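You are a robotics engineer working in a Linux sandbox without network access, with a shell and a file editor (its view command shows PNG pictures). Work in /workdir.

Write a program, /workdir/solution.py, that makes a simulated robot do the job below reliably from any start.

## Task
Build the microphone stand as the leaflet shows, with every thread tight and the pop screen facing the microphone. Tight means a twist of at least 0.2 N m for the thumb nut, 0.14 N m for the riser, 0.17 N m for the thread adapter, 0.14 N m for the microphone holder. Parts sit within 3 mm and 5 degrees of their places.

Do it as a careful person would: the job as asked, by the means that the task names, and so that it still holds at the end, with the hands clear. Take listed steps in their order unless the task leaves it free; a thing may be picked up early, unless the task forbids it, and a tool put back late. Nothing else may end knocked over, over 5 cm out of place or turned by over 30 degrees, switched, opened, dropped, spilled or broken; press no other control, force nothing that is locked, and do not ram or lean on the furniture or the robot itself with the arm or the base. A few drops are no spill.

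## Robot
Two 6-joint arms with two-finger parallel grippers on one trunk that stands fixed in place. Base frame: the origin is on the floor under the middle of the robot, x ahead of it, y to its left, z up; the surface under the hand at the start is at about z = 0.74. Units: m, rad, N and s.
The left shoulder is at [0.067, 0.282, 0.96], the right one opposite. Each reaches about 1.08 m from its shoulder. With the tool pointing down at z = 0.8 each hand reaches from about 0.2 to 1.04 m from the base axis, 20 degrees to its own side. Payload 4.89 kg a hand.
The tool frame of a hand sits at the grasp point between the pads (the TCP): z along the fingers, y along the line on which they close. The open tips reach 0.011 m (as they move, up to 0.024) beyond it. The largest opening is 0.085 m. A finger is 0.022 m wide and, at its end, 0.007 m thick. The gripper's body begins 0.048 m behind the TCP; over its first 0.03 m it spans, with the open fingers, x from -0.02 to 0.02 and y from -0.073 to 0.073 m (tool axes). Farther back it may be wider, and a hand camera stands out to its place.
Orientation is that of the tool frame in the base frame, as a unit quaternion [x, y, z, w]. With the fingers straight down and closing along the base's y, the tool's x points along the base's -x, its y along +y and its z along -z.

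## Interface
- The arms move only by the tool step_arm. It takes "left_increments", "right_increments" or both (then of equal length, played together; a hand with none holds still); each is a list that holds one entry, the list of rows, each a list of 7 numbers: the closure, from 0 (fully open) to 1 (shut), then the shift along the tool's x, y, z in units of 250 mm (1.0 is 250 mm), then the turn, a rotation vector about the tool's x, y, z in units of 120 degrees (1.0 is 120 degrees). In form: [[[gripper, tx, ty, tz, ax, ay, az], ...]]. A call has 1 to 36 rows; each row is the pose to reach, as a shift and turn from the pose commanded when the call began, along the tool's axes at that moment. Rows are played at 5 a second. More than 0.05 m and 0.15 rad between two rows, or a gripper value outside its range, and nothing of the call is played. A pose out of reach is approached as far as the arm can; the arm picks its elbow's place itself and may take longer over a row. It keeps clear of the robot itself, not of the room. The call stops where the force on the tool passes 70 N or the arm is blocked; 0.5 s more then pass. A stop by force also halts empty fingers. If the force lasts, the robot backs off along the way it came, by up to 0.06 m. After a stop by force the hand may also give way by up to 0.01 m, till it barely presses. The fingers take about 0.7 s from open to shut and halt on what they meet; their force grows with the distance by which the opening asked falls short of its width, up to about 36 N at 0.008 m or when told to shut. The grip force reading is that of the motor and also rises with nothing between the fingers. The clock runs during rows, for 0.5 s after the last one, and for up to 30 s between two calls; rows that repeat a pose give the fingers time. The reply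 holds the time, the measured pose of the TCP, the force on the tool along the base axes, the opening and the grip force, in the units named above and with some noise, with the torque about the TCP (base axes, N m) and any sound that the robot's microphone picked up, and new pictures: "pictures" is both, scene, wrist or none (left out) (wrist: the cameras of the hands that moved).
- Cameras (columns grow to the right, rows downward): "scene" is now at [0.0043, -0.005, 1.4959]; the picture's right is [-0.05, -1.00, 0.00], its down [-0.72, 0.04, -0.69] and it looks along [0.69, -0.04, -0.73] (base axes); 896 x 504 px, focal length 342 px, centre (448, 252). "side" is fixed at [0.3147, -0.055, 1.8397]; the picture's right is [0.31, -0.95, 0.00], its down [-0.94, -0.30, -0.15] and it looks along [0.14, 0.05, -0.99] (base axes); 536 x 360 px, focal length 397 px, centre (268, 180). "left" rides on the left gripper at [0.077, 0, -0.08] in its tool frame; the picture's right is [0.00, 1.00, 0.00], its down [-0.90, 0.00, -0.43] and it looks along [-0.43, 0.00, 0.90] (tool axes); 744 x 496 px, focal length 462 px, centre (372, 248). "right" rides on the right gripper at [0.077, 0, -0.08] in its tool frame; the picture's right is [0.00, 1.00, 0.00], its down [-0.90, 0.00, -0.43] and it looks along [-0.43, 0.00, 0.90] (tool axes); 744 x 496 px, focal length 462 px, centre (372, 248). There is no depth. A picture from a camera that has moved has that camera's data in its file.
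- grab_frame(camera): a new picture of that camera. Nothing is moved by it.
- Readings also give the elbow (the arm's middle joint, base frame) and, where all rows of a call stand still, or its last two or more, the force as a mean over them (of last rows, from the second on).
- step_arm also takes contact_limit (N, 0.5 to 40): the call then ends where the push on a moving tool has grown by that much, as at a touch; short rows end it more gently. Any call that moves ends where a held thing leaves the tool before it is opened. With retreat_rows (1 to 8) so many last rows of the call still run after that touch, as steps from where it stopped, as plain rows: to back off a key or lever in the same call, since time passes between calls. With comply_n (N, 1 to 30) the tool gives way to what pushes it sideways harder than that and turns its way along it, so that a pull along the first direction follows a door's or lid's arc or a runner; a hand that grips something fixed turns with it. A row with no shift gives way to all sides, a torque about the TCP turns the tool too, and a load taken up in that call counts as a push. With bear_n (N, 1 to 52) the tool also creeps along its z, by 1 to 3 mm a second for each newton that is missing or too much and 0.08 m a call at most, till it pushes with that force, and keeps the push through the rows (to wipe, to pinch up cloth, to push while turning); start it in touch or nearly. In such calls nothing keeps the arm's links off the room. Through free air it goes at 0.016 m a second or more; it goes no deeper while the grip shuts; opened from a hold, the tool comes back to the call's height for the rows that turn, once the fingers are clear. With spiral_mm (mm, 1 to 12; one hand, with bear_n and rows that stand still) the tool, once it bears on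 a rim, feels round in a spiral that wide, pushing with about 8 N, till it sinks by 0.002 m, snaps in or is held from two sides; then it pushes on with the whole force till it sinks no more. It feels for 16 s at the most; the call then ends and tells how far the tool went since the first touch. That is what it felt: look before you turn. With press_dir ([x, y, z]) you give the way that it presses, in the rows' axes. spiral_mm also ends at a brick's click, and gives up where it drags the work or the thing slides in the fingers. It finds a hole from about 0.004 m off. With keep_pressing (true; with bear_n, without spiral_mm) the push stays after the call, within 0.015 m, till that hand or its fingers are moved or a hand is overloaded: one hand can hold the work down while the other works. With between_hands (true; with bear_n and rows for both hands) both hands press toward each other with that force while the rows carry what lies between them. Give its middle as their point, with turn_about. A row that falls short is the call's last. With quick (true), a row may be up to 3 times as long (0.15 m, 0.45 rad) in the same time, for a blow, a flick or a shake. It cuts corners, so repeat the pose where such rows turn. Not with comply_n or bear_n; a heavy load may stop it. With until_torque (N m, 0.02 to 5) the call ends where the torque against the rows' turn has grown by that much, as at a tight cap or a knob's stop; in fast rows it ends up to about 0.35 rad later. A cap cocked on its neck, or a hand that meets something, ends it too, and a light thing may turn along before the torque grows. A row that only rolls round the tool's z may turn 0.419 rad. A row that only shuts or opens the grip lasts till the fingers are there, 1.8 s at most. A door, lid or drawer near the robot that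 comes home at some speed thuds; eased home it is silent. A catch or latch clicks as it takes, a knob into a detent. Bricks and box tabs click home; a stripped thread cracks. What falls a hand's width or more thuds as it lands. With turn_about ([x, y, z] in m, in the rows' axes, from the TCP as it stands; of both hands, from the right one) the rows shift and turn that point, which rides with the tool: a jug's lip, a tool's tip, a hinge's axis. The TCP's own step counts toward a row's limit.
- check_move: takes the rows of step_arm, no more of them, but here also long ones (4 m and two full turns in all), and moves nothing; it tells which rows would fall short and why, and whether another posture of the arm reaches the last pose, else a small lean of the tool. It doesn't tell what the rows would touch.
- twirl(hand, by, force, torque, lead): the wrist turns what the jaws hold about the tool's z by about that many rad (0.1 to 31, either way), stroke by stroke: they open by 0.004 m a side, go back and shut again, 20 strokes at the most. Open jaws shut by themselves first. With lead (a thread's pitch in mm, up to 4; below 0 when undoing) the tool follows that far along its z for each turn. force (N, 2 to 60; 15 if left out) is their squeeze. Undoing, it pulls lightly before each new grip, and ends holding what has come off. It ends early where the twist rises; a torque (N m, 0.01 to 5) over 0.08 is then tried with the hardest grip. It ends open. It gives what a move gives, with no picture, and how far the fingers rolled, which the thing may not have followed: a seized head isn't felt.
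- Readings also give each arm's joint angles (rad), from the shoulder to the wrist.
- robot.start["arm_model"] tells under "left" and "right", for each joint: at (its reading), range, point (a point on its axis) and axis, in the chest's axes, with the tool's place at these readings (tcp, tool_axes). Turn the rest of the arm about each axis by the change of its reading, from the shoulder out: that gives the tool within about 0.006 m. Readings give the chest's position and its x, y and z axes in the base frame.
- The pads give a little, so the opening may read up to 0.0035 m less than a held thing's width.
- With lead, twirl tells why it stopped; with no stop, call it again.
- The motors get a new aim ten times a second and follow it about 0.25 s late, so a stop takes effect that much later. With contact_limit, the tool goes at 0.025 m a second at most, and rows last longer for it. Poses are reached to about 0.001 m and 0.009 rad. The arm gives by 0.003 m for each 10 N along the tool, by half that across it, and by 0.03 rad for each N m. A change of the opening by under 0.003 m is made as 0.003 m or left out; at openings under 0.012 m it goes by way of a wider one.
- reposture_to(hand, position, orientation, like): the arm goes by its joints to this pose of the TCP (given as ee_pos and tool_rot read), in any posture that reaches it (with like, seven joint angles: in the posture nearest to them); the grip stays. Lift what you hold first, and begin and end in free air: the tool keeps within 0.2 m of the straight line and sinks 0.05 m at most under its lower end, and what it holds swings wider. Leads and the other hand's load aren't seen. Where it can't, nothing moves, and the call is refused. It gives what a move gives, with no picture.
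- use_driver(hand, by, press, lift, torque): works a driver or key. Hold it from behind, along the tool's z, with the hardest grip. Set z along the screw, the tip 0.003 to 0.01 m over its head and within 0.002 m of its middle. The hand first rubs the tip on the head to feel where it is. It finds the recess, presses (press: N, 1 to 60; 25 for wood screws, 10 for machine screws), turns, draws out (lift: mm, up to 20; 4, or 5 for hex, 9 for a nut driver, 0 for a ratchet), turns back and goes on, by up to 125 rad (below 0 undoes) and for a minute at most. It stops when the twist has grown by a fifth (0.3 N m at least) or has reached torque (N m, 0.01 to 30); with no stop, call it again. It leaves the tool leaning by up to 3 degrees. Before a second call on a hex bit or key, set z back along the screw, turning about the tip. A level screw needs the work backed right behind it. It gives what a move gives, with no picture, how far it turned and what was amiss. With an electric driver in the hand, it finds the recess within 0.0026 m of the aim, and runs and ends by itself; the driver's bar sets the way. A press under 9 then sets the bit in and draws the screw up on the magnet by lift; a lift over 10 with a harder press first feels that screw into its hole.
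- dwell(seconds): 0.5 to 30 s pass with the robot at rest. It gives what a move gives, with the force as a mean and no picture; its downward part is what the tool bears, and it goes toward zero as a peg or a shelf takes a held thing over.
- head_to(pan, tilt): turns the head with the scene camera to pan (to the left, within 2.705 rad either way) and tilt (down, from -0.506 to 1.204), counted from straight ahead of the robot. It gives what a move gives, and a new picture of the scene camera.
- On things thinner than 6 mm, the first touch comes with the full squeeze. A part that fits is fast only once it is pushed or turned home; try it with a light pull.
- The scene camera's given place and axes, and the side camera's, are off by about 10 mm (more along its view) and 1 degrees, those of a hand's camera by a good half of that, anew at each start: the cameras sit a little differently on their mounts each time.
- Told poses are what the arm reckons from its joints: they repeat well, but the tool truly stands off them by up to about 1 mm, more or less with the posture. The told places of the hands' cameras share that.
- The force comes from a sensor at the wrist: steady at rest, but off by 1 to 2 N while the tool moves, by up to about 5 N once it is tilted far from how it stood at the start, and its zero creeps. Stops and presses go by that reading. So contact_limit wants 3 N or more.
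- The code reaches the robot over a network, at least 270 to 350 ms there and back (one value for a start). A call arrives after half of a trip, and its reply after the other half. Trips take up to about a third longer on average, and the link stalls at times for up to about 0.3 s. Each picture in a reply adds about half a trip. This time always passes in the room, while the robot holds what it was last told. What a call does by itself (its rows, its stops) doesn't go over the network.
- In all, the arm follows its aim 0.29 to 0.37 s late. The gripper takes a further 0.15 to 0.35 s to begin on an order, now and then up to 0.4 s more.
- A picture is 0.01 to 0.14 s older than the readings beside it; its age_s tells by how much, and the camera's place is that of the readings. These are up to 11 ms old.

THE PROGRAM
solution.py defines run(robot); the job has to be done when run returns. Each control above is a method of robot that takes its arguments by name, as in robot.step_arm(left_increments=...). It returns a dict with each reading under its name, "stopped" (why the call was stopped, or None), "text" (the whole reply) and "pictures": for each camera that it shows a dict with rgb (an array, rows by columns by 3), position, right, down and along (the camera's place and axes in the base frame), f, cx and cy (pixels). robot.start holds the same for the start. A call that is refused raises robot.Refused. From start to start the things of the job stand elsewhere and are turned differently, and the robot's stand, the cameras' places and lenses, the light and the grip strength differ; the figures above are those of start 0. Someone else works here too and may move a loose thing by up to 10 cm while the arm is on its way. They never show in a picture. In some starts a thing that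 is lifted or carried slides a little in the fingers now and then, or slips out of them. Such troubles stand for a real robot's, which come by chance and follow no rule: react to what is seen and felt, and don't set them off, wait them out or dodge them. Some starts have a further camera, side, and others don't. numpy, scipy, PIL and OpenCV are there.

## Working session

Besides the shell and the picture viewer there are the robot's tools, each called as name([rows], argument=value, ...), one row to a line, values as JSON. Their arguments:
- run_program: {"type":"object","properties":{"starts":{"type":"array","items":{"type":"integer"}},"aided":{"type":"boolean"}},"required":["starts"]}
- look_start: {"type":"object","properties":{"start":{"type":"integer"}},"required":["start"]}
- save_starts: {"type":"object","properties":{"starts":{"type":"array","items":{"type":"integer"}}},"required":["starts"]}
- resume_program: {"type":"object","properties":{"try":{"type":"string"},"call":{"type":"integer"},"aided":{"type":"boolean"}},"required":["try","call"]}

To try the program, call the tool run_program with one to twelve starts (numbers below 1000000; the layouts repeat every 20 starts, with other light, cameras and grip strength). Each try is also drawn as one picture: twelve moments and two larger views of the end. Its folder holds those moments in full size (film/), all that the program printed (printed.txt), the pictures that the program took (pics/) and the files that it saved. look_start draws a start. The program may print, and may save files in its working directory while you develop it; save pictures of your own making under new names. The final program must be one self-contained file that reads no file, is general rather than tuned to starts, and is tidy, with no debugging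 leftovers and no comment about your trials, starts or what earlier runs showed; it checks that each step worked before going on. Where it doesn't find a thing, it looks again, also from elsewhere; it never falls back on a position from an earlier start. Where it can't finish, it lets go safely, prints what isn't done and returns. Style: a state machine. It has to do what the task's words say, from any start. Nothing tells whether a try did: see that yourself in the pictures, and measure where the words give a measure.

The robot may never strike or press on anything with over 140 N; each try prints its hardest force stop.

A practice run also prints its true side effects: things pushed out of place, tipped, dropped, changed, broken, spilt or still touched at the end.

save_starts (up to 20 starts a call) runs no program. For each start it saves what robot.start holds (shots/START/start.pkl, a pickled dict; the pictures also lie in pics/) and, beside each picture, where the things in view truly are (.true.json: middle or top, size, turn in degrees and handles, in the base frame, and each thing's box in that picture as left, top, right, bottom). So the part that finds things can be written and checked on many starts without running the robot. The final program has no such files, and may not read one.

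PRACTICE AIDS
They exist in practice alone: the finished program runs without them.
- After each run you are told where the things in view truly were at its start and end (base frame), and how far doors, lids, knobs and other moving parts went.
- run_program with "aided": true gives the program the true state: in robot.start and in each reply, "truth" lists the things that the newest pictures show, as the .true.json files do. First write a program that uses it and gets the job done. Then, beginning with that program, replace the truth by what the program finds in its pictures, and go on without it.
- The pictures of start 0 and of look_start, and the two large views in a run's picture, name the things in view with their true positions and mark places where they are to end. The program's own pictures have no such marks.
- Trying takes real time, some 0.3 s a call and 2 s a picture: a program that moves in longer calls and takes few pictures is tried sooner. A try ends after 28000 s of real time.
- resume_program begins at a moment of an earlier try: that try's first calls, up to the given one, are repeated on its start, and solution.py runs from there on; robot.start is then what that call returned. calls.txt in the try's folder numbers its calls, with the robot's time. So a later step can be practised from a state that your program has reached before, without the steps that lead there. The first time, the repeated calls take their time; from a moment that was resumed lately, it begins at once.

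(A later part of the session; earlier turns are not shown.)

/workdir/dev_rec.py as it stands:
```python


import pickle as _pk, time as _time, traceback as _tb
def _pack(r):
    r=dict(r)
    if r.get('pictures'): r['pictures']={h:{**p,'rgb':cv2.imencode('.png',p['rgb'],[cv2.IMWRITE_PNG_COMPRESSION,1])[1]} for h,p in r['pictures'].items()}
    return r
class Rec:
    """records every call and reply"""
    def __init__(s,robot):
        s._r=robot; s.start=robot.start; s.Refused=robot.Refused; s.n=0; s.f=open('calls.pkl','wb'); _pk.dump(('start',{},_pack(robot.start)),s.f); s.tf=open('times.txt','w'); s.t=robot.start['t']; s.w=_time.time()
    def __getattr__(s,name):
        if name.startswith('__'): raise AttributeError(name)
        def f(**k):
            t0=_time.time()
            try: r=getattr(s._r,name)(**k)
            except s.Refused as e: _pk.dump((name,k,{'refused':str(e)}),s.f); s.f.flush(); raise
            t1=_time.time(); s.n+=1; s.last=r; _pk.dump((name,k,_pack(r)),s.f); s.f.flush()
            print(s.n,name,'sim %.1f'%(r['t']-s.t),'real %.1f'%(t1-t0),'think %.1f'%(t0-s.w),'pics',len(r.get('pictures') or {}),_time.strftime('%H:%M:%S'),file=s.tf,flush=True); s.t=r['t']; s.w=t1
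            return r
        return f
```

```bash
cd /workdir && ls && wc -l src/*.py && cat mk.sh dev_log.py dev_mom.py exp_a.py
```

```text
__pycache__
a.txt
an1.py
an10.py
an11.py
an12.py
an13.py
an14.py
an15.py
an16.py
an17.py
an18.py
an19.py
an2.py
an20.py
an3.py
an4.py
an5.py
an6.py
an7.py
an8.py
an9.py
b.txt
both.sh
build.py
c.txt
cal
cmp9.py
data.py
dbg1.py
dbg2.py
dbg3.py
dbg4.py
det.txt
dev_log.py
dev_mom.py
dev_rec.py
e1.py
e2.py
e3.py
ed.py
exp2.py
exp3.py
exp4.py
exp_1.py
exp_a.py
exp_base.py
grab.py
lib.py
m0.pkl
meas.py
mk.sh
mont.py
new
new.pkl
o1.txt
o2.txt
old.pkl
p.out
pics
plan.txt
prof.py
rd.py
replay.py
runs
sheet.py
shots
solution.py
src
src_v1
src_v2
src_v3
start0
t1.py
t10.py
t11.py
t12.py
t13.py
t14.py
t15.py
t16.py
t17.py
t18.py
t19.py
t2.py
t20.py
t3.py
t4.py
t5.py
t6.py
t7.py
t8.py
t9.py
t_cal.py
t_det.py
t_kin.py
t_plan.py
truth.py
v
v.png
v1.py
v177.png
v2.py
v23.png
   297 src/a_geometry.py
   172 src/b_parts.py
    60 src/b_tool.py
   239 src/c_vision.py
   159 src/d_finding.py
   253 src/d_parts.py
   233 src/e_arms.py
   524 src/f_plans.py
   449 src/g_job.py
  2386 total
#!/bin/bash
cd /workdir; cat src/*.py dev_rec.py "$@" > solution.py; python3 -m py_compile solution.py; date

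LOG=None; ROBOT=None
def say(*a): print(*[round(float(x),2) if isinstance(x,(float,np.floating)) else x for x in a],file=LOG,flush=True)
np.set_printoptions(precision=1,suppress=True,linewidth=170,legacy='1.25')
def extra(r): return ' | '.join(l for l in r['text'].split('\n') if not l.startswith(('t:','left_','right_','chest','head','left joints','right joints','hardest','stops so')))
NAMES={'bush':'rubber bush','washer':'load washer','nut':'thumb nut','collar':'blue collar','microphone':'grey microphone','windscreen':'blue windscreen','pop screen':'pop screen'}
def true_in_hand(view,load):
    ts=ROBOT.last.get('truth') or []
    if isinstance(ts,dict): ts=ts.get('things',[])
    ts=[t for t in ts if t.get('name')==NAMES.get(load.kind) and 'centre' in t]
    ds=[view.tool.to_local(np.array(t['centre']))-load.middle for t in ts]
    ds=[d for d in ds if norm(d)<.02]
    return f'TRUE {min(ds,key=norm)*1e3}' if ds else ''
def true_of(name,near):
    ts=[t for t in ROBOT.last.get('truth') or [] if t.get('name')==name]
    return ts and f"TRUE {(np.array(ts[0]['centre'])-near)*1e3} tilt {ts[0]['tilt']}"
def _wrap(owner,name,after,before=None):
    old=getattr(owner,name) if owner else globals()[name]
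    def new(*a,**k):
        b=before(*a,**k) if before else None
        r=old(*a,**k); after(r,b,*a,**k); return r
    setattr(owner,name,new) if owner else globals().__setitem__(name,new)
def _d(t): return f'{t.kind[:3]}:{"S"*bool(t.standing)}{t.pose.tilt/DEG:.0f}@{t.middle[0]:.3f},{t.middle[1]:.3f}/{t.match*100:.0f}'
def _state(name):
    old=getattr(Job,name)
    def new(self):
        if name!='choose': say(f'#{ROBOT.n} t{ROBOT.t:.0f} {name.upper()} {self.arm.name[0]}',(f'{self.scene.done}:{self.step.kind}' if self.scene and self.scene.done<len(STEPS) else ''),f'try {self.tries}' if self.tries>1 else '')
        if name=='pick':
            g=self.grip; say('   plan',_d(g.thing),f'cost {g.cost:.1f} lean {lean_of(g.tool)/DEG:.0f} roll {self.arm.linkage.roll(g.tool):.1f} open {g.opening*1e3:.0f} tip {g.hold.to_local(UP*tip_reach(g.part.width*MM))[2]*1e3:.1f}', f'-> {g.place.p[0]:.2f},{g.place.p[1]:.2f} tilt {g.place.tilt/DEG:.0f}' if g.place else '')
        try: return old(self)
        except Trouble as e: say(f'!! #{ROBOT.n} TROUBLE in {name}:',e); raise
    setattr(Job,name,new)
for _s in State:
    if _s is not State.END: _state(_s.name.lower())
def _a(r,b,self,views,others=(),search=False):
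    t=self.base if r else Thing('base',b)
    say('   base',r,'search'*search,(self.base.pose.p-b.p)*1e3,wrap(heading(self.base.pose.R[:,0])-heading(b.R[:,0]))/DEG,'m',self.base.match if r else agreement(views,t,self.stand[1:]+list(others))[0])
_wrap(Scene,'sight_base',_a,lambda self,*a,**k:self.base.pose)
def _a(r,b,self,view,t):
    say('   loose',r,(t.middle-b.to_world(t.shape.middle))*1e3,angle_between(t.pose.z,b.z)/DEG,'m',agreement([view],t,self.things)[0],'of',t.match,'tone',tone_share(view,t,self.things))
_wrap(Scene,'sight_loose',_a,lambda self,view,t:t.pose)
def _a(r,b,self,views,step):
    s=self.seated(step).pose; t=r or Thing(step.kind,s)
    if step.kind=='pop screen': say('   lean',turn_vector(s.R.T@t.pose.R)/DEG,true_of('pop screen',self.seated(step).middle))
    say('   seated',r and (r.pose.p-s.p)*1e3,'m',agreement(views,t,self.things)[0],'tone',tone_share(views[-1],t,self.things),'col',self.column.p[:2]*1e3)
_wrap(Scene,'sight_seated',_a)
_wrap(Scene,'take_in',lambda r,b,self,views,c:say('   survey',f'{c[0]:.2f},{c[1]:.2f}',len(views),'new',' '.join(_d(t) for t in self.loose if t not in b),'| gone',' '.join(_d(t) for t in b if t not in self.loose),'| missing',dict(self.missing)),lambda self,*a:list(self.loose))
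_wrap(None,'sight_load',lambda r,b,view,load:say('   load',(r.pose.p-load.pose.p)*1e3,'tilt',turn_vector(r.pose.R@load.pose.R.T)/DEG,'m',r.match,'SAME'*(r is load),'at',r.pose.p*1e3,true_in_hand(view,r)))
_wrap(None,'calibrate',lambda r,b,views,near:say('   calibrate',r and (r.pose.p*1e3,round(heading(r.pose.R[:,0])/DEG,1),round(r.match,2)),views[0].camera.offset.p*1e3))
_wrap(Arm,'feel',lambda r,b,self,*w,**k:say('   feel',r,(self.pose.p-w[-1].p)*1e3,np.array(self.reading('force')),f'gap {self.gap*1e3:.0f}') if r or self.load else None)
_wrap(Arm,'grip',lambda r,b,self,o:say('   grip',o*1e3,self.gap*1e3,self.reading('grip_force'),(self.pose.p-self.aim.p)*1e3,np.array(self.reading('force'))) if self.gap>o+.002 or self.load else None)
_wrap(Arm,'screw',lambda r,b,self,*a:say('   screw',(self.pose.p-b.p)*1e3,np.array(self.reading('force')),self.reading('moment'),extra(self.reply)),lambda self,*a:self.pose)
_wrap(Arm,'is_held_down',lambda r,b,self:say('   held',r,(ROBOT.prev[self.name+'_ee_pos'][2]-b)*1e3,ROBOT.prev.get(self.name+'_mean force')),lambda self:self.reading('ee_pos')[2])
_wrap(Arm,'twirl',lambda r,b,self:say('   twirl',r,(self.pose.p-b.p)*1e3,f'gap {self.gap*1e3:.0f}',extra(self.reply)),lambda self,*a:self.pose)
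_wrap(Arm,'seek',lambda r,b,self,rad:say('   seek',rad*1e3,(self.pose.p-b.p)*1e3,np.array(self.reading('force')),extra(self.reply)),lambda self,*a:self.pose)
_wrap(Scene,'sight_block',lambda r,b,self,*a:say('   block',(self.in_block(0).p-b.p)*1e3),lambda self,*a:self.in_block(0))
def _c(self,*a,**k): ROBOT.prev=self.reply
def _a(r,b,self,*a,**k):
    e=extra(self.reply)
    if e and a[0]=='step_arm' and 'as much as was asked' not in e: say('   note',f'#{ROBOT.n}',e[:300])
_wrap(Arm,'call',_a,_c)
def run(robot):
    global LOG,ROBOT,JOB
    if LOG is None: LOG=open('log.txt','w'); robot=Rec(robot)
    ROBOT=robot; JOB=Job(robot)
    try: JOB.run()
    except Exception: say(_tb.format_exc()); raise
    say('END',f't{ROBOT.t:.0f}',JOB.scene and JOB.scene.done)
_wrap(Arm,'touch_down',lambda r,b,self:say('   down',(self.pose.p-b.p)*1e3,np.array(self.reading('force'))),lambda self:self.pose)

# moments: what the program knew at each state and sighting
_MOM=None
def _P(p): return None if p is None else (p.p.copy(),p.R.copy())
def _T(t): return None if t is None else dict(kind=t.kind,pose=_P(t.pose),match=t.match,standing=t.standing)
def _S(s): return s and dict(bench=(s.bench.height,s.bench.low,s.bench.high),base=_T(s.base),fixtures={k:_T(t) for k,t in s.fixtures.items()},loose=[_T(t) for t in s.loose],done=s.done,column=_P(s.column),failed=[_P(p) for p in s.failed])
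def _V(v): return dict(n=v.n,hand=v.hand,gap=v.gap,offset=_P(v.camera.offset),mount=_P(v.camera.mount) if hasattr(v.camera,"mount") else None,zoom=v.camera.zoom,wood=v.camera.wood)
def _put(**e):
    global _MOM
    if _MOM is None: _MOM=open('moments.pkl','wb')
    _pk.dump(dict(n=ROBOT.n,scene=_S(JOB.scene),**e),_MOM); _MOM.flush()
_oi=View.__init__
def _init(self,picture,camera,gap): _oi(self,picture,camera,gap); self.n=ROBOT.n; self.hand=JOB.arm.name
View.__init__=_init
def _hook(owner,name,rec):
    old=getattr(owner,name) if owner else globals()[name]
    def new(*a,**k): _put(what=name,**rec(*a,**k)); return old(*a,**k)
    setattr(owner,name,new) if owner else globals().__setitem__(name,new)
_hook(Scene,'take_in',lambda s,views,c:dict(views=[_V(v) for v in views],centre=c))
_hook(Scene,'sight_seated',lambda s,views,step:dict(views=[_V(v) for v in views]))
_hook(Scene,'sight_loose',lambda s,view,t:dict(views=[_V(view)],thing=_T(t)))
_hook(None,'sight_load',lambda view,load,*a:dict(views=[_V(view)],thing=_T(load)))
def _J(j):
    a,g=j.arm,j.grip
    return dict(hand=a.name,aim=_P(a.aim),gap=a.gap,load=_T(a.load),width=a.part and a.part.width,grip=g and dict(thing=_T(g.thing),hold=_P(g.hold),opening=g.opening,place=_P(g.place),width=g.part.width))
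for _s in ('choose','pick','set_down','mount'): _hook(Job,_s,_J)

import os as _os
START=int(_os.getcwd().split('start')[-1])
def only(*kinds):
    STEPS[:]=[s for k in kinds for s in [x for x in STEPS if x.kind==k][:1]]
def pop_trials(times):
    only('pop screen'); count=[0]
    old_ver=Job.verify
    def verify(self):
        r=old_ver(self); sc=self.scene
        if sc.done and count[0]<times:
            count[0]+=1; sc.done=0; self.steadied=0; arm=self.arm
            s=sc.seated(STEPS[0]).pose; self.go(arm.linkage.tool(np.r_[s.p[:2],1.07],-UP,arm.linkage.roll(arm.aim)*0.4))
            t=fit_socketed([arm.view()],s,sc.things); say('   LEAN',turn_vector(s.R.T@t.pose.R)/DEG,t.match,true_of('pop screen',sc.seated(STEPS[0]).middle)); sc.loose.append(t)
        return r
    Job.verify=verify
def drops(kinds,tilt=0,times=1):
    """opens the fingers in the lift, and puts a part down again instead of mounting it"""
    rng=np.random.default_rng(START); dropped=Counter(); todo=list(kinds)
    def promote():
        k=next(i for i,s in enumerate(STEPS) if s.kind==todo[0]); STEPS.insert(0,STEPS.pop(k))
    promote()
    untouched=[]; start=[None]; old_pick=Job.pick
    def pick(self): start[0]=self.grip.tool.p; return old_pick(self)
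    Job.pick=pick
    def fenced(old): return lambda space,thing,*a: None if thing.kind==todo[0] and any(norm(thing.middle-p)<.004 for p in untouched) else old(space,thing,*a)
    globals().update(plan_direct=fenced(plan_direct),plan_shift=fenced(plan_shift))
    old_mount=Job.mount; old_down=Job.set_down
    def mount(self):
        arm=self.arm; k=arm.load.kind
        if dropped[k]<times:
            dropped[k]+=1; sc=self.scene; untouched[:]=[t.middle for t in sc.loose if t.kind==k]
            way=unit((sc.base.pose.p-arm.aim.p)*[1,1,0]); far=rng.uniform(0,.08); tip=rng.uniform(-1,1)*tilt*DEG
            goal=Pose(arm.aim.p+way*far+UP*rng.uniform(0,.04),arm.aim.R@turn(EY*tip)); sp=Space(sc,arm)
            while sp.room(goal,.06,arm.load)<.008 or sp.room(goal.shifted(way*.03),.06,arm.load)<.008: goal=goal.shifted(UP*.01)
            self.go(goal,picture=False); say('   DROP',k,(goal.p-start[0])*1e3,tip/DEG)
            load,arm.load=arm.load,None; o=arm.opening; arm.opening=arm.part.width*MM+14*MM; arm.travel(arm.aim.shifted(way*.03+UP*.01),pace=.012); arm.grip(o); arm.load=load
            raise Trouble('dropped')
        say('   RECOVERED',k,'tries',self.tries)
        self.carries=1; old_down(self); del todo[0]; self.tries=self.searched=0; self.scene.failed.clear()
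        if not todo: return State.FINISH
        promote()
        return State.CHOOSE
    Job.mount=mount
    old_fin=Job.finish
    def finish(self):
        if len(todo)>1 and self.scene and not self.arm.load:
            say('!! GAVE UP',todo[0]); del todo[0]; promote(); self.tries=self.searched=0; self.scene.failed.clear(); return State.CHOOSE
        return old_fin(self)
    Job.finish=finish
```

```bash
cd /workdir && cat src/g_job.py
```

```text
# ------------------------------------------------------------------------------------------------
# The job
# ------------------------------------------------------------------------------------------------

WORK_AREA = np.array([0.62, 0.0, 0.74])
OVERVIEWS = np.array([(0.40, 0.28, 1.2), (0.56, 0.15, 1.2)])
FREE_HEIGHT = 1.1  # of the hand, clear of all that is on the bench
SURVEY_ROLLS = [(2.4, 1.2, -0.35), (1.8, 0.45, -1.1)]
MOST_TRIES = 14  # grips and troubles for one step


class State(Enum):
    SET_UP = auto()
    CHOOSE = auto()
    SEARCH = auto()
    PICK = auto()
    SET_DOWN = auto()
    MOUNT = auto()
    TIGHTEN = auto()
    STEADY = auto()
    VERIFY = auto()
    RECOVER = auto()
    FINISH = auto()
    END = auto()


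class Job:
    """The state machine. Each state's method returns the next state, or raises Trouble."""

    def __init__(self, robot):
        self.arms = [Arm(robot, name) for name in ("left", "right")]
        for arm, other in zip(self.arms, self.arms[::-1]):
            arm.keep_out = other.linkage.hull(other.park)
        self.arm = self.arms[0]  # the one at work; the other is parked
        self.scene = None
        self.grip = None
        self.leads = []  # places to look at before the next grip
        self.searched = 0  # places looked at in search of this step's part
        self.surveys = 0
        self.tries = 0
        self.carries = 0  # troubles with the part that is in the hand
        self.rise = None  # how far above its seat this step's part is, once it is let go there
        self.turned = 0.0  # how far it has been screwed on
        self.tight = False  # whether its thread has taken the torque
        self.steadied = 0  # how often the pop screen has been set upright

    def run(self):
        state = State.SET_UP
        while state is not State.END:
            try:
                state = getattr(self, state.name.lower())()
            except Trouble as trouble:
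                print(f"{state.name.lower()}: {trouble}")
                self.tries += 1
                state = State.RECOVER if self.tries < MOST_TRIES else State.FINISH

    @property
    def step(self):
        return STEPS[self.scene.done]

    # Ways of moving and looking

    def use(self, arm):
        if arm is not self.arm:
            self.go(self.arm.park, picture=False)
            self.arm = arm

    def go(self, goal, opening=None, picture=True):
        """Takes the working hand to a pose by a clear way, setting its fingers before it comes down."""
        arm = self.arm
        way = Space(self.scene, arm).route(arm.aim, goal, arm.gap, arm.load)
        if opening is not None and abs(opening - arm.opening) > 2 * MM:
            arm.travel(*way[:-1])
            arm.grip(opening)
            way = way[-1:]
        arm.travel(*way, picture=picture)

    def look_around(self, centre):
        """Views of a place from above, with the hand turned in different ways."""
        arm, views = self.arm, []
        space, home = Space(self.scene, arm), np.array([0.5, 0.1 * arm.linkage.side, 0])
        hang = arm.load.skin[:, 2].max() if arm.load else 0.0
        position = np.r_[centre[:2], self.scene.bench.height + 0.3 + max(hang - 0.05, 0)]
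        self.surveys += 1
        for roll in SURVEY_ROLLS[self.surveys > 2 and self.surveys % 2]:
            for pull in np.arange(0, 0.25, 0.04):
                tool = arm.linkage.tool(position + unit(home - centre * [1, 1, 0]) * pull, -UP, -arm.linkage.side * roll)
                tool = tool.shifted(tool.R[:, 0] * 0.09)
                if space.room(tool, FULL_OPENING, arm.load) > 8 * MM:
                    self.go(tool, None if arm.load else FULL_OPENING)
                    views.append(arm.view())
                    break
        return views

    def search_places(self):
        """Where to look for a part that is missing, the likeliest places first."""
        scene = self.scene
        trays = [scene.fixtures[kind].pose.p for kind in TRAYS]
        if self.step.kind not in ("bush", "plate", "washer", "nut"):
            trays.reverse()
        xs, ys = [np.linspace(low + 0.15, high - 0.15, count)
                  for low, high, count in zip(scene.bench.low, scene.bench.high, (2, 4))]
        spread = [np.array([x, y, scene.bench.height]) for x, y in product(xs, ys)]
        return [trays[0], scene.base.pose.p, trays[1], trays[0]] + sorted(spread, key=lambda p: norm(p - trays[0]))

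    def calibrate_arm(self, near):
        """Calibrates the working hand's camera on the base; returns the base and the highest view of it."""
        arm, views, positions = self.arm, [], []
        side, twist = arm.linkage.side, (self.tries % 3) * 20 * DEG
        for height, yaw, back in ((0.32, 0, 0.03), (0.15, -100 * side, 0.01), (0.13, 0, 0.01), (0.15, 100 * side, 0.01)):
            yaw = yaw * DEG + twist
            arm.travel(Pose(near + UP * height - level(yaw) * back, turn(UP * yaw) @ TOOL_DOWN), picture=True)
            views.append(arm.view())
            positions.append(arm.reading("ee_pos"))
        arm.camera.find_mount(views, positions)
        base = calibrate(views, near)
        if base is None:
            raise Trouble(f"the {arm.name} camera can't be calibrated on the base")
        arm.travel(arm.linkage.raised(arm.aim, FREE_HEIGHT), arm.park)
        return base, views[0]

    # The states

    def set_up(self):
        """Looks over the bench, calibrates the cameras and finds what stays in place."""
        overviews = []
        for self.arm in self.arms:
            arm = self.arm
            arm.opening = FULL_OPENING
            for position in OVERVIEWS + np.array([0.03, -0.04, 0]) * (self.tries % 3):
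                arm.travel(arm.linkage.raised(arm.aim, FREE_HEIGHT),
                           Pose(position * [1, arm.linkage.side, 1], TOOL_DOWN), picture=True)
                overviews.append(arm.view())
            arm.camera.balance(overviews[-2].rgb)
            arm.travel(arm.park)
        base = find_base(overviews, WORK_AREA, (0.26, 0.26))
        if base is None:
            raise Trouble("the base isn't to be seen")
        high_views = list(overviews)
        for self.arm in self.arms:
            base, view = self.calibrate_arm(np.r_[base.pose.p[:2], WORK_AREA[2]])
            high_views.append(view)
        for view in high_views:
            view.mask_hand()
        centre = base.pose.p
        fixtures = {kind: find_tray(overviews, kind, centre + EY * 0.26 * side, (0.2, 0.15))
                    for kind, side in zip(TRAYS, (1, -1))}
        fixtures["leaflet"] = find_leaflet(high_views, centre + EX * 0.25, (0.2, 0.25))
        for kind, thing in fixtures.items():
            if thing is None:
                raise Trouble(f"the {kind} isn't to be seen")
        self.scene = Scene(find_bench(overviews, centre), base, fixtures)
        self.leads, self.tries = [fixtures[kind].pose.p for kind in reversed(TRAYS)], 0
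        return State.CHOOSE

    def choose(self):
        """Decides whether to look or to grip next, and plans the grip."""
        scene = self.scene
        if scene.done == len(STEPS) or self.tries >= MOST_TRIES:
            return State.FINISH
        if self.leads:
            return State.SEARCH
        absent = all(thing.kind != self.step.kind for thing in scene.loose)
        if absent or (scene.missing and scene.done == 0 and self.searched < 3):
            places = self.search_places()
            if self.searched >= len(places):
                print(f"no {self.step.kind} is to be seen")
                return State.FINISH
            self.leads.append(places[self.searched])
            self.searched += 1
            return State.SEARCH
        plan = plan_step(scene, self.arms, self.step)
        if plan is None:
            self.leads += [thing.middle for thing in scene.loose if thing.kind == self.step.kind][:1]
            raise Trouble(f"there is no clear way to grip a {self.step.kind}")
        self.use(plan[0])
        self.grip = plan[1]
        self.tries += 1
        return State.PICK

    def search(self):
        """Surveys the next place of interest."""
        centre = self.leads.pop(0)
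        if abs(centre[1]) > 0.12:
            self.use(self.arms[int(centre[1] < 0)])
        views = self.look_around(centre)
        if len(views) > 1:
            self.scene.take_in(views, centre)
        return State.CHOOSE

    def pick(self):
        """Looks at the part from close by, grips it and lifts it."""
        arm, grip, scene = self.arm, self.grip, self.scene
        thing, arm.part = grip.thing, grip.part
        self.go(grip.tool.shifted(-grip.tool.z * grip.standoff), grip.opening)
        expected = thing.middle
        if not scene.sight_loose(arm.view(), thing):
            scene.loose.remove(thing)
            raise Trouble(f"the {thing.kind} isn't where it was seen")
        if norm(thing.middle - expected) > 3 * MM:
            return State.CHOOSE
        tool = grip.tool
        hover = tool.shifted(-tool.z * grip.standoff)
        scene.failed.append(tool)
        if arm.feel(hover, tool) and (tool.p - arm.pose.p) @ tool.z > min(3, 0.3 * grip.part.band[1]) * MM:
            arm.feel(hover, limit=15)
            raise Trouble(f"the fingers met something on their way to the {thing.kind}")
        if thing.skin[:, 2].max() < scene.floor(thing.middle) + 7 * MM:
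            arm.touch_down()
        arm.squeeze()
        if not arm.holds():
            arm.grip(grip.opening)
            arm.feel(hover, limit=15)
            raise Trouble(f"the fingers didn't close on the {thing.kind}")
        scene.loose.remove(thing)
        x, _, z = arm.pose.to_local(thing.pose.p)
        arm.load, self.carries = Thing(thing.kind, Pose([x, grip.hold.p[1], z], grip.hold.R)), 0
        if arm.feel(arm.aim.shifted(UP * 0.03), limit=15, pace=5 * MM):
            self.let_go(grip.opening - grip.part.width * MM)
            arm.feel(hover, limit=15)
            raise Trouble(f"the {thing.kind} is stuck")
        scene.failed.pop()
        return State.MOUNT if grip.place is None else State.SET_DOWN

    def let_go(self, play, fall=False):
        """Opens the fingers and notes where the part should be, so that the arms keep clear of it till it is seen."""
        arm, scene = self.arm, self.scene
        thing = Thing(arm.load.kind, arm.aim @ arm.load.pose, 0.9)
        arm.release(play)
        if thing.kind == self.step.kind and norm((thing.pose.p - scene.seated(self.step).pose.p)[:2]) < 5 * MM:
            self.rise = 0.0
            return
        drop = (thing.skin[:, 2] - scene.floor(thing.skin)).min()
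        if fall or drop < 3 * MM:
            thing.pose = thing.pose.shifted(-UP * drop)
            thing.standing = thing.kind != "pop screen" and bool(abs(thing.pose.z[2]) > np.cos(3 * DEG))
        scene.loose.append(thing)
        self.leads.append(thing.middle)

    def insert(self, tool, entry):
        """Slides the load down onto or into its place; returns whether it went there."""
        arm = self.arm
        slim = arm.load.kind == "pop screen"
        for radius in np.array([0, 2, 3, 3.5] if slim else [0]) * MM:
            if radius:
                arm.seek(radius)
            arm.feel(tool, limit=4 if slim else 12, pace=3 * MM if slim else 4 * MM)
            if (arm.pose.p - tool.p)[2] < entry - 5 * MM:
                return True
        return False

    def set_down(self):
        """Puts the part in the hand down at a free place, upright if it can."""
        arm, place, scene = self.arm, self.grip.place, self.scene
        kind = arm.load.kind
        if place is None or self.carries:
            space = Space(scene, arm)
            grip = Grip(Thing(kind, arm.aim @ arm.load.pose), arm.part, arm.load.pose, (arm.part.width + 14) * MM)
            place = plan_place(space, grip, free_spots(space, grip.thing))[1]
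        if place is None:
            raise Trouble(f"there is no place for the {kind}")
        in_block = kind == "pop screen" and place.tilt < 45 * DEG
        self.go((place @ arm.load.pose.inverse()).shifted(UP * (0.045 if in_block else 0.03)))
        view = arm.view()
        arm.load = sight_load(view, arm.load)
        if in_block:
            scene.sight_block(view, Thing(kind, view.tool @ arm.load.pose))
            tool = Pose(scene.in_block(0).p, place.R) @ arm.load.pose.inverse()
            arm.feel(tool.shifted(UP * 0.035), tool.shifted(UP * 0.022))
            if not self.insert(tool, 17 * MM):
                raise Trouble("the pop screen didn't go into its block")
        else:
            tool = place @ arm.load.pose.inverse()
            if not arm.feel(tool.shifted(UP * 0.025), tool.shifted(UP * 0.008)):
                arm.feel(tool.shifted(-UP * 0.003), limit=4, pace=1.5 * MM)
        back = standoff(arm.load, (arm.part.width + 14) * MM)
        self.let_go(14 * MM)
        arm.travel(arm.aim.shifted(-arm.aim.z * back), pace=0.012)
        return State.CHOOSE

    def line_up(self, hover):
        """Brings the part in the hand over its seat by sight; returns the hand's pose with the part seated."""
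        arm, scene = self.arm, self.scene
        goal = plan_mount(Space(scene, arm), self.step, arm.part, arm.load.pose, arm.linkage.roll(arm.aim))[1]
        if goal is None:
            self.carries += 3
            raise Trouble(f"the {self.step.kind} can't be mounted from this grip")
        on_base = scene.base.pose.inverse() @ goal
        self.go((goal @ arm.load.pose.inverse()).shifted(hover))
        for _ in range(3):
            view = arm.view()
            if not scene.sight_base([view], [Thing(arm.load.kind, view.tool @ arm.load.pose)]):
                scene.sight_base(self.look_around(scene.base.pose.p), search=True)
                raise Trouble("the base wasn't where it was seen")
            arm.load = sight_load(view, arm.load)
            tool = scene.base.pose @ on_base @ arm.load.pose.inverse()
            if norm(tool.p + hover - arm.aim.p) < 3 * MM and angle_from(arm.aim, tool) < 0.03:
                break
            arm.travel(tool.shifted(hover), pace=0.01, picture=True)
        return tool

    def mount(self):
        """Lowers the part onto its seat, or starts it on its thread, and lets go."""
        arm, step = self.arm, self.step
        part, entry = arm.part, step.entry * MM
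        tool = self.line_up(UP * (entry + 8 * MM + slide_room(arm.load, arm.gap)))
        tool = tool.shifted(tool.R[:, 0] * (0, 1, -1)[self.carries % 3] * (3 if step.kind == "pop screen" else 0.7) * MM)
        seat = self.scene.seated(step).pose.p
        if arm.feel(tool.shifted(UP * (entry + 8 * MM))):
            raise Trouble(f"something is in the way of the {step.kind}")
        if part.torque:
            touched = arm.feel(tool, limit=4, pace=2.5 * MM)
            if touched:
                arm.screw(seat, FIRST_TURN)
            entered = touched and arm.is_held_down()
        else:
            tips = (tool.p + tool.z * tip_reach(arm.gap) - seat)[2]
            entered = self.insert(tool.shifted(UP * max(0.3 * MM, 0.5 * MM - tips)), entry)
        if not entered:
            raise Trouble(f"the {step.kind} didn't go onto its place")
        self.rise, self.turned, self.tight = min((arm.pose.p - tool.p)[2], entry), FIRST_TURN, False
        back = standoff(arm.load, arm.gap + 9 * MM)
        arm.release(9 * MM)
        if part is POP_BY_SLEEVE:
            arm.travel(arm.aim.shifted(-arm.aim.z * back), pace=0.012)
        return State.TIGHTEN if part.torque else State.VERIFY

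    def tighten(self):
        """Takes the part squarely on its thread's axis and screws it tight."""
        arm, step = self.arm, self.step
        part = arm.part = PARTS[step.kind]
        height = self.rise + part.tips[0] * MM + tip_reach(part.width * MM)
        tool = arm.linkage.tool(self.scene.seated(step).pose.p + UP * height, -UP, arm.linkage.roll(arm.aim))
        if norm(tool.p - arm.aim.p) > 15 * MM:
            self.go(tool.shifted(UP * 0.05), (part.width + 9) * MM, picture=False)
        if arm.feel(tool) and norm(tool.p - arm.pose.p) > 2 * MM:
            raise Trouble(f"the fingers met something on their way to the {step.kind}")
        for _ in range(4):
            rolled, self.tight = arm.twirl()
            self.turned += rolled
            if self.tight:
                return State.VERIFY
        raise Trouble(f"the {step.kind} doesn't get tight")

    def steady(self):
        """Fences the pop screen in, by its faces and then by its rim, till it stands upright in its socket's play."""
        arm, seat = self.arm, self.scene.seated(self.step).pose
        for yaw, width, wide, tips in ((0, 6.5 * MM, 28 * MM, 0.21), (np.pi / 2, 68 * MM, FULL_OPENING, 0.192)):
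            tools = [seat @ Pose(UP * (tips + tip_reach(width)), turn(UP * (yaw + flip)) @ TOOL_DOWN) for flip in (0, np.pi)]
            tool = min(tools, key=lambda tool: abs(arm.linkage.roll(tool)))
            hover = Pose(seat.p + UP * 0.275, tool.R)
            arm.travel(arm.linkage.raised(arm.aim, hover.p[2]), hover, pace=0.015)
            arm.grip(wide)
            if not arm.feel(tool):
                arm.grip(width + 3.8 * MM)
                arm.play([tool] * 12)
            arm.feel(hover)
        return State.VERIFY

    def verify(self):
        """Checks by sight that the part is on its seat, and by its turns that a thread is home."""
        arm, step, scene = self.arm, self.step, self.scene
        part, seated, views = PARTS[step.kind], scene.seated(step), []
        height = seated.skin[:, 2].max() + max(self.rise, 0) + 0.045
        arm.travel(arm.linkage.raised(arm.aim, height), pace=0.015, picture=True)
        for roll in (None, 0.0, -1.8, 1.8):
            if roll is not None:
                self.go(arm.linkage.tool(np.r_[seated.pose.p[:2], height + 0.03], -UP, roll))
            views.append(arm.view())
            scene.sight_base(views[-1:], [seated])
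            seen = scene.sight_seated(views[-2:], step)
            rise = seen and seen.pose.p[2] - seated.pose.p[2]
            if seen and (abs(rise) < 0.6 * SEATED or len(views) > 2):
                break
        all_turns = self.tight and self.turned * part.pitch > 0.8 * 2 * np.pi * step.entry
        self.rise = 0.0 if rise is None and all_turns else rise
        if self.rise is None:
            self.leads.append(scene.base.pose.p)
            raise Trouble(f"the {step.kind} isn't on its place")
        if part.torque and not (self.tight and self.rise < (SEATED if all_turns else 0.5 * SEATED)):
            self.tries += 1
            return State.TIGHTEN if self.tries < MOST_TRIES else State.FINISH
        if step.kind == "pop screen" and self.rise < SEATED and seen.pose.tilt > 0.8 * DEG and self.steadied < 5:
            self.steadied += 1
            return State.STEADY
        rise, self.rise, self.turned, self.tight = self.rise, None, 0.0, False
        if rise > SEATED:
            scene.loose.append(Thing(step.kind, seated.pose.shifted(UP * rise), 0.6, standing=True))
            return State.CHOOSE
        scene.done += 1
        scene.failed.clear()
        self.tries = self.searched = 0
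        return State.CHOOSE

    def recover(self):
        """Gets the hand clear after a trouble, and goes on from what it finds."""
        arm = self.arm
        place = arm.aim.p
        if arm.load and not arm.holds():
            self.let_go(9 * MM, fall=True)
        elif not arm.load and arm.opening < arm.gap - 2 * MM:
            arm.grip(arm.gap + 9 * MM)
        if self.scene is None:
            return State.SET_UP
        if self.rise is not None:
            return State.VERIFY
        arm.feel(arm.linkage.raised(arm.aim, place[2] + 0.03), limit=15)
        if arm.load:
            self.carries += 1
            arm.squeeze()
            return State.MOUNT if self.grip.place is None and self.carries < 3 else State.SET_DOWN
        if not self.leads:
            self.leads.append(place)
        return State.CHOOSE

    def finish(self):
        """Lets go of what is held, parks the arms and tells what isn't done."""
        arm = self.arm
        for action in (self.set_down, self.lower_load, self.park):
            try:
                if arm.load or action == self.park:
                    action()
            except Trouble as trouble:
                print(f"finish: {trouble}")
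        left = STEPS[self.scene.done if self.scene else 0:]
        print("not mounted: " + ", ".join(step.kind for step in left) if left else "the stand is built")
        return State.END

    def lower_load(self):
        """Lowers the load where it is till it touches, and lets go of it."""
        arm = self.arm
        if arm.holds():
            arm.feel(Pose([*arm.aim.p[:2], self.scene.bench.height + 0.02], arm.aim.R), limit=4)
        arm.release(14 * MM)

    def park(self):
        arm = self.arm
        if arm.opening < arm.gap - 2 * MM:
            arm.grip(arm.gap + 9 * MM)
        if self.scene:
            self.go(arm.park, picture=False)
        else:
            arm.travel(arm.linkage.raised(arm.aim, FREE_HEIGHT), arm.park)


def run(robot):
    Job(robot).run()
```

```bash
cd /workdir && cat src/f_plans.py | head -280
```

```text
# ------------------------------------------------------------------------------------------------
# The scene, and the planning of grips and ways in it
# ------------------------------------------------------------------------------------------------

MOST_LEAN = 62 * DEG
SEATED = 2.5 * MM


@dataclass
class Scene:
    """What is known to be on the bench."""

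    bench: Bench
    base: Thing
    fixtures: dict
    loose: list = field(default_factory=list)
    done: int = 0  # how many of the steps are done
    failed: list = field(default_factory=list)  # poses of the hand at which a grip has failed
    column: Pose = field(default_factory=Pose)  # how the plate, with all that it carries, sits off the base's middle

    def seated(self, step):
        frame = self.base.pose if step.seat[:2].any() else self.base.pose @ self.column
        return Thing(step.kind, frame @ Pose(step.seat * MM))

    def in_block(self, quarters):
        """The pose of the pop screen in the block on its tray."""
        return self.fixtures["collar tray"].pose @ Pose(BLOCK * MM, turn(UP * quarters * np.pi / 2))

    @property
    def stand(self):
        return [self.base] + [self.seated(step) for step in STEPS[:self.done]]

    @property
    def things(self):
        return self.stand + list(self.fixtures.values()) + self.loose

    @property
    def needed(self):
        return Counter(step.kind for step in STEPS[self.done:])

    @property
    def missing(self):
        return self.needed - Counter(thing.kind for thing in self.loose)

    def floor(self, points):
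        """The height of the bench, a tray or the base under each point."""
        height = BASE_HEIGHT * (norm(points[..., :2] - self.base.pose.p[:2]) < 76 * MM)
        for tray in (self.fixtures[kind] for kind in TRAYS):
            local = np.abs(tray.pose.to_local(points)[..., :2])
            height = np.maximum(height, TRAY_HEIGHT * (local < tray.shape.solids[0].loops[0].max(0)).all(-1))
        return self.bench.height + height

    def sight_base(self, views, others=(), search=False):
        """Fits the base to the views, near its last place or after a search; returns whether they show it."""
        start = Pose([*self.base.pose.p[:2], self.bench.height], self.base.pose.R)
        base = find_base(views, start.p, (0.15, 0.15), STEPS[:self.done]) if search else Thing("base", start)
        if base is None:
            return False
        for shift, yaw in [(0.01, 0.1)] * (2 * search) + [(0.002, 0.01)]:
            hiding = [Thing(step.kind, base.pose @ Pose(step.seat * MM)) for step in STEPS[:self.done]] + list(others)
            fit_pose(views, base, hiding, (10, 6, 4, 3, 2, 2), (shift, shift, 0.0007, *LEVEL, yaw))
        base.match = agreement(views, base, hiding)[0]
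        if base.match < 0.45:
            return False
        self.base = base
        for plate in (thing for thing in hiding if thing.kind == "plate" and thing not in others):
            fit_pose(views, plate, hiding, (4, 3, 2, 2), (0.0004, 0.0004, 1e-4, *LEVEL, 0.01))
            self.column = Pose(base.pose.to_local(plate.pose.p) * [1, 1, 0])
        return True

    def sight_block(self, view, load):
        """Corrects the place of the pop screen's tray by a close view of its block."""
        tray = self.fixtures["collar tray"]
        block = fit_pose([view], Thing("block", tray.pose), [load], slack=(0.001, 0.001, 1e-4, *LEVEL, 0.003))
        tray.pose = block.pose

    def sight_loose(self, view, thing):
        """Fits a loose part to a close view; returns whether that shows it."""
        others = self.things
        height, tilt = (1e-4, LEVEL[0]) if thing.standing else (0.001, 0.06)
        fit_pose([view], thing, others, (10, 7, 5, 3, 2, 2), (0.003, 0.003, height, tilt, tilt, 0.05))
        return agreement([view], thing, others)[0] > 0.45 * thing.match and tone_share(view, thing, others) > 0.3

    def sight_seated(self, views, step):
        """A step's part on or above its seat as the views show it, or None where they don't show it."""
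        fits, others, seat = [], self.things, self.seated(step).pose
        for rise in np.arange(0, step.entry + 3, 3) * MM:
            thing = Thing(step.kind, seat.shifted(UP * rise))
            if step.kind == "pop screen":
                thing = fit_socketed(views, thing.pose, others)
            else:
                fit_pose(views, thing, others, (5, 3, 2, 2), (0.0003, 0.0003, 0.002, 0.003, 0.003, 0.01))
            match, offset = agreement(views, thing, others)[0], thing.pose.p - seat.p
            if match > 0.3 and tone_share(views[-1], thing, others) > 0.4 and norm(offset[:2]) < 4 * MM:
                fits.append((match + 0.12 * (abs(offset[2]) < SEATED), thing))
        return max(fits, key=lambda fit: fit[0])[1] if fits else None

    def take_in(self, views, centre):
        """Brings the scene up to date with views of the region around the centre."""
        if agreement(views, self.base, self.things)[1] > 250 and not self.sight_base(views, self.loose):
            self.sight_base(views, search=True)
        for kind in TRAYS:
            tray = self.fixtures[kind]
            if norm(tray.pose.p - centre) < 0.12:
                self.fixtures[kind] = find_tray(views, kind, tray.pose.p, (0.12, 0.12)) or tray
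        unseen, found, things = [], [], self.things
        for thing in self.loose:
            match, expected = agreement(views, thing, things)
            if expected < 25 or np.abs(thing.middle - centre)[:2].max() > SURVEY_RANGE - 0.02:
                unseen.append(thing)
            elif match > 0.75 * thing.match:
                found.append(thing)
        self.loose = found + unseen
        if self.missing["pop screen"]:
            fits = [fit_socketed(views, self.in_block(quarters), self.things) for quarters in (0, 1)]
            pop = max(fits, key=lambda thing: thing.match)
            if pop.match < 0.45:
                pop = find_pop_screen(views, self.bench, self.things, centre)
            if pop:
                found.append(pop)
                self.loose.append(pop)
        found += find_parts(views, self.needed, self.bench, self.things, centre)
        self.keep_best(found, unseen)
        if self.missing and any(thing not in self.loose for thing in found):
            self.keep_best(found + find_parts(views, self.missing, self.bench, self.things, centre), unseen)

    def keep_best(self, found, unseen):
        """Keeps as many loose parts of each kind as are still needed; the rest were taken for the wrong kind."""
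        ranked = sorted(found + unseen, key=lambda thing: 0.1 * (thing in unseen) - thing.match)
        self.loose = [thing for kind, count in self.needed.items()
                      for thing in [each for each in ranked if each.kind == kind][:count]]


def fit_socketed(views, pose, others):
    """The pop screen in a socket at about this pose, leaning as far as the socket's play allows."""
    fits = []
    for x, y in product((0, -1.5, 1.5), repeat=2):
        thing = Thing("pop screen", pose @ Pose(R=turn(np.array([x, y, 0]) * DEG)))
        fit_pose(views, thing, others, (8, 5, 3, 2, 2), (0.001, 0.001, 0.001, 0.01, 0.01, 0.05))
        match, expected = agreement(views, thing, others)
        thing.match = match * (expected > 60)
        fits.append(thing)
    return max(fits, key=lambda thing: thing.match)


def slide_room(load, gap):
    """How far a load may have slid along the fingers without falling out."""
    return np.clip(tip_reach(gap) - load.skin[:, 2].min(), 6 * MM, 22 * MM)


def sight_load(view, load):
    """The part in the hand, in the tool frame, as the view shows it: it may have slid or tipped between the pads."""
    def fitted(offset, across, along, tip=0.05):
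        thing = Thing(load.kind, view.tool @ load.pose.shifted(np.array(offset) * MM))
        slack = across * MM, MM, along * MM, 0.2 * tip, tip, 0.03
        fit_pose([view], thing, (), (8, 5, 3, 3, 2, 2), slack, view.tool.R)
        return Thing(load.kind, view.tool.inverse() @ thing.pose, agreement([view], thing)[0])

    def shift(fit):
        """How far the point between the pads has moved, in millimetres."""
        return fit.pose.to_world(load.pose.to_local(pinch)) / MM - pinch / MM

    def belief(fit):
        """One view hardly tells a slide along the fingers from one across them; the former is likelier."""
        x, _, z = np.abs(shift(fit))
        return fit.match - 0.15 * np.clip(x - (1.5 if slim else 0.5), 0, 0.5) - (0.06 if slim else 0.02) * (z > 0.6)

    pinch, fits, slim = UP * 0.015, [], load.kind == "pop screen"
    slides = np.arange(-2.5, slide_room(load, view.gap) / MM, 3.5)
    anywhere = [*product((-3, 0, 3), [0], (0, 3, 7)), *np.outer(slides, view.tool.R[2] * [-1, 0, -1])]
    for offsets, across, along in (([(0, 0, 0)], 2, 0.3), (np.outer(slides, UP), 0.2, 3), (anywhere, 2, 2)):
        fits += [(fitted(offset, across, along), across, along) for offset in offsets]
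        best, across, along = max(fits, key=lambda fit: belief(fit[0]))
        if best.match > 0.5 and not slim and abs(shift(best)[0]) < 0.65:
            break
    if angle_between(best.pose.z, load.pose.z) * load.shape.reach < 1.5 * MM:
        best = fitted((best.middle - load.middle) / MM, across, along, LEVEL[0])
    return best if best.match > 0.3 else load


class Space:
    """The room that the scene, the wall beside the bench and the other arm leave to an arm."""

    PLENTY = 12 * MM
    MARGINS = np.array([1.5] * 4 + [2.5] * 4 + [4, 4, 6, 6]) * MM  # for each of the hand's boxes
    LINK_MARGIN = 12 * MM

    def __init__(self, scene, arm, without=()):
        self.scene, self.linkage = scene, arm.linkage
        points = np.concatenate([thing.skin for thing in scene.things if thing not in without])
        flush = [scene.floor(points + way * 4 * MM) > points[:, 2] - MM for way in (EX, -EX, EY, -EY)]
        self.things = points[~np.all(flush, 0)]
        self.points = np.concatenate([self.things, arm.keep_out])
        high = self.points[self.points[:, 2] > scene.bench.height + 0.04]
        self.high = high[np.unique(np.round(high / (10 * MM)), axis=0, return_index=True)[1]]
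        self.movable = [thing for thing in scene.loose if thing not in without and thing.kind != "pop screen"]
        self.wall = scene.bench.high[1] + 12 * MM

    @cached_property
    def plan_view(self):
        return KDTree(self.things[:, :2])

    def clearance(self, points):
        """How far each of the points is from the nearest thing, as seen from above."""
        return self.plan_view.query(points[:, :2])[0]

    def room(self, tool, gap, load=None):
        """By how much the arm clears everything beyond its margins, at most PLENTY; negative where it doesn't."""
        links = self.linkage.links(tool)
        if links is None:
            return -np.inf
        boxes, margins = gripper_boxes(gap), self.MARGINS
        if load is not None:
            boxes, margins = np.concatenate([boxes, [[load.skin.min(0), load.skin.max(0)]]]), np.r_[margins, 0]
        corners = tool.to_world(box_corners(boxes))
        above = (corners[..., 2] - self.scene.floor(corners)).min(1)
        ends = np.array([[min(a[2], b[2]) - radius, max(a[1], b[1]) + radius] for a, b, radius in links])
        if (above < margins - MM).any() or ends[:, 0].min() < self.scene.bench.height + 0.035:
            return -np.inf
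        local = tool.to_local(self.points)
        near = ((local > boxes.min((0, 1)) - 2 * self.PLENTY) & (local < boxes.max((0, 1)) + 2 * self.PLENTY)).all(1)
        hand = (box_distances(boxes, local[near]) - margins).min()
        high = self.high[self.high[:, 2] > ends[:, 0].min() - self.LINK_MARGIN - self.PLENTY]
        arm = min(segment_distance(a, b, high) - radius for a, b, radius in links) - self.LINK_MARGIN
        return min(hand, arm, self.wall - max(corners[..., 1].max(), ends[:, 1].max()), self.PLENTY)

    def least_room(self, poses, gap, load=None, too_little=-MM):
        least = self.PLENTY
        for pose in poses:
            least = min(least, self.room(pose, gap, load))
            if least < too_little:
                break
        return least

    def shaft(self, tool, gap, lift=0.045):
        """The room for going straight up from a pose, which the arm must be able to do by the lift at least."""
        if abs(self.linkage.roll(tool)) > ROLL_LIMIT:
            return -np.inf
        return self.least_room((tool.shifted(UP * rise) if rise <= lift else self.linkage.raised(tool, tool.p[2] + rise)
                                for rise in (0, 0.008, 0.02, 0.032, 0.045, 0.075, 0.11, 0.16)), gap)

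    def way(self, waypoints):
        """Poses at short steps along the straight ways between the waypoints."""
        for start, goal in zip(waypoints, waypoints[1:]):
            shift, rotation = self.linkage.distance(start, goal)
            yield from self.linkage.between(start, goal, np.linspace(0, 1, 3 + int(shift / 0.02 + rotation / 0.15)))

    def route(self, start, goal, gap, load=None):
        """Waypoints up, across and down, as low as is safe even if a loose part nearby has been moved."""
        load = load and Thing(load.kind, load.pose.shifted(UP * slide_room(load, gap) / 2))
        line = np.linspace(start.p, goal.p, 12)[:, :2]
        tops = [thing.skin[:, 2].max() for thing in self.movable if norm(line - thing.middle[:2]).min() < 0.2]
        body = np.concatenate([box_corners(gripper_boxes(gap)).reshape(-1, 3)] + ([load.skin] if load else []))
        hang = max(-(body @ pose.R[2]).min() for pose in (start, goal))
        lowest = max(tops + [self.scene.bench.height + 0.04]) + 0.015 + hang
        heights = np.arange(lowest, max(lowest, 1.2) + 0.05, 0.025)
        detours = [np.zeros(3)] + [way * length for length in (0.1, 0.2) for way in (-EX, EX, EY, -EY)]
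        best, best_room = None, -self.LINK_MARGIN / 2
        for height, detour in sorted(product(heights, detours), key=lambda each: each[0] + norm(each[1])):
            waypoints = [self.linkage.raised(pose, height) for pose in (start, goal)]
            if detour.any():
                half = self.linkage.between(*waypoints, [0.5])[0]
                position = np.r_[half.p[:2], max(height, half.p[2])] + detour
                waypoints.insert(1, self.linkage.tool(position, half.z, self.linkage.roll(half)))
            room = self.least_room(self.way(waypoints), gap, load, best_room + MM)
            if room > best_room + MM:
                best, best_room = waypoints + [goal], room
            if best_room > self.PLENTY - 2 * MM:
                break
        if best is None:
            raise Trouble("there is no clear way for the arm")
        return best


@dataclass
class Grip:
    """A way to take a part, and where to set it down if it isn't mounted from this grip."""
```

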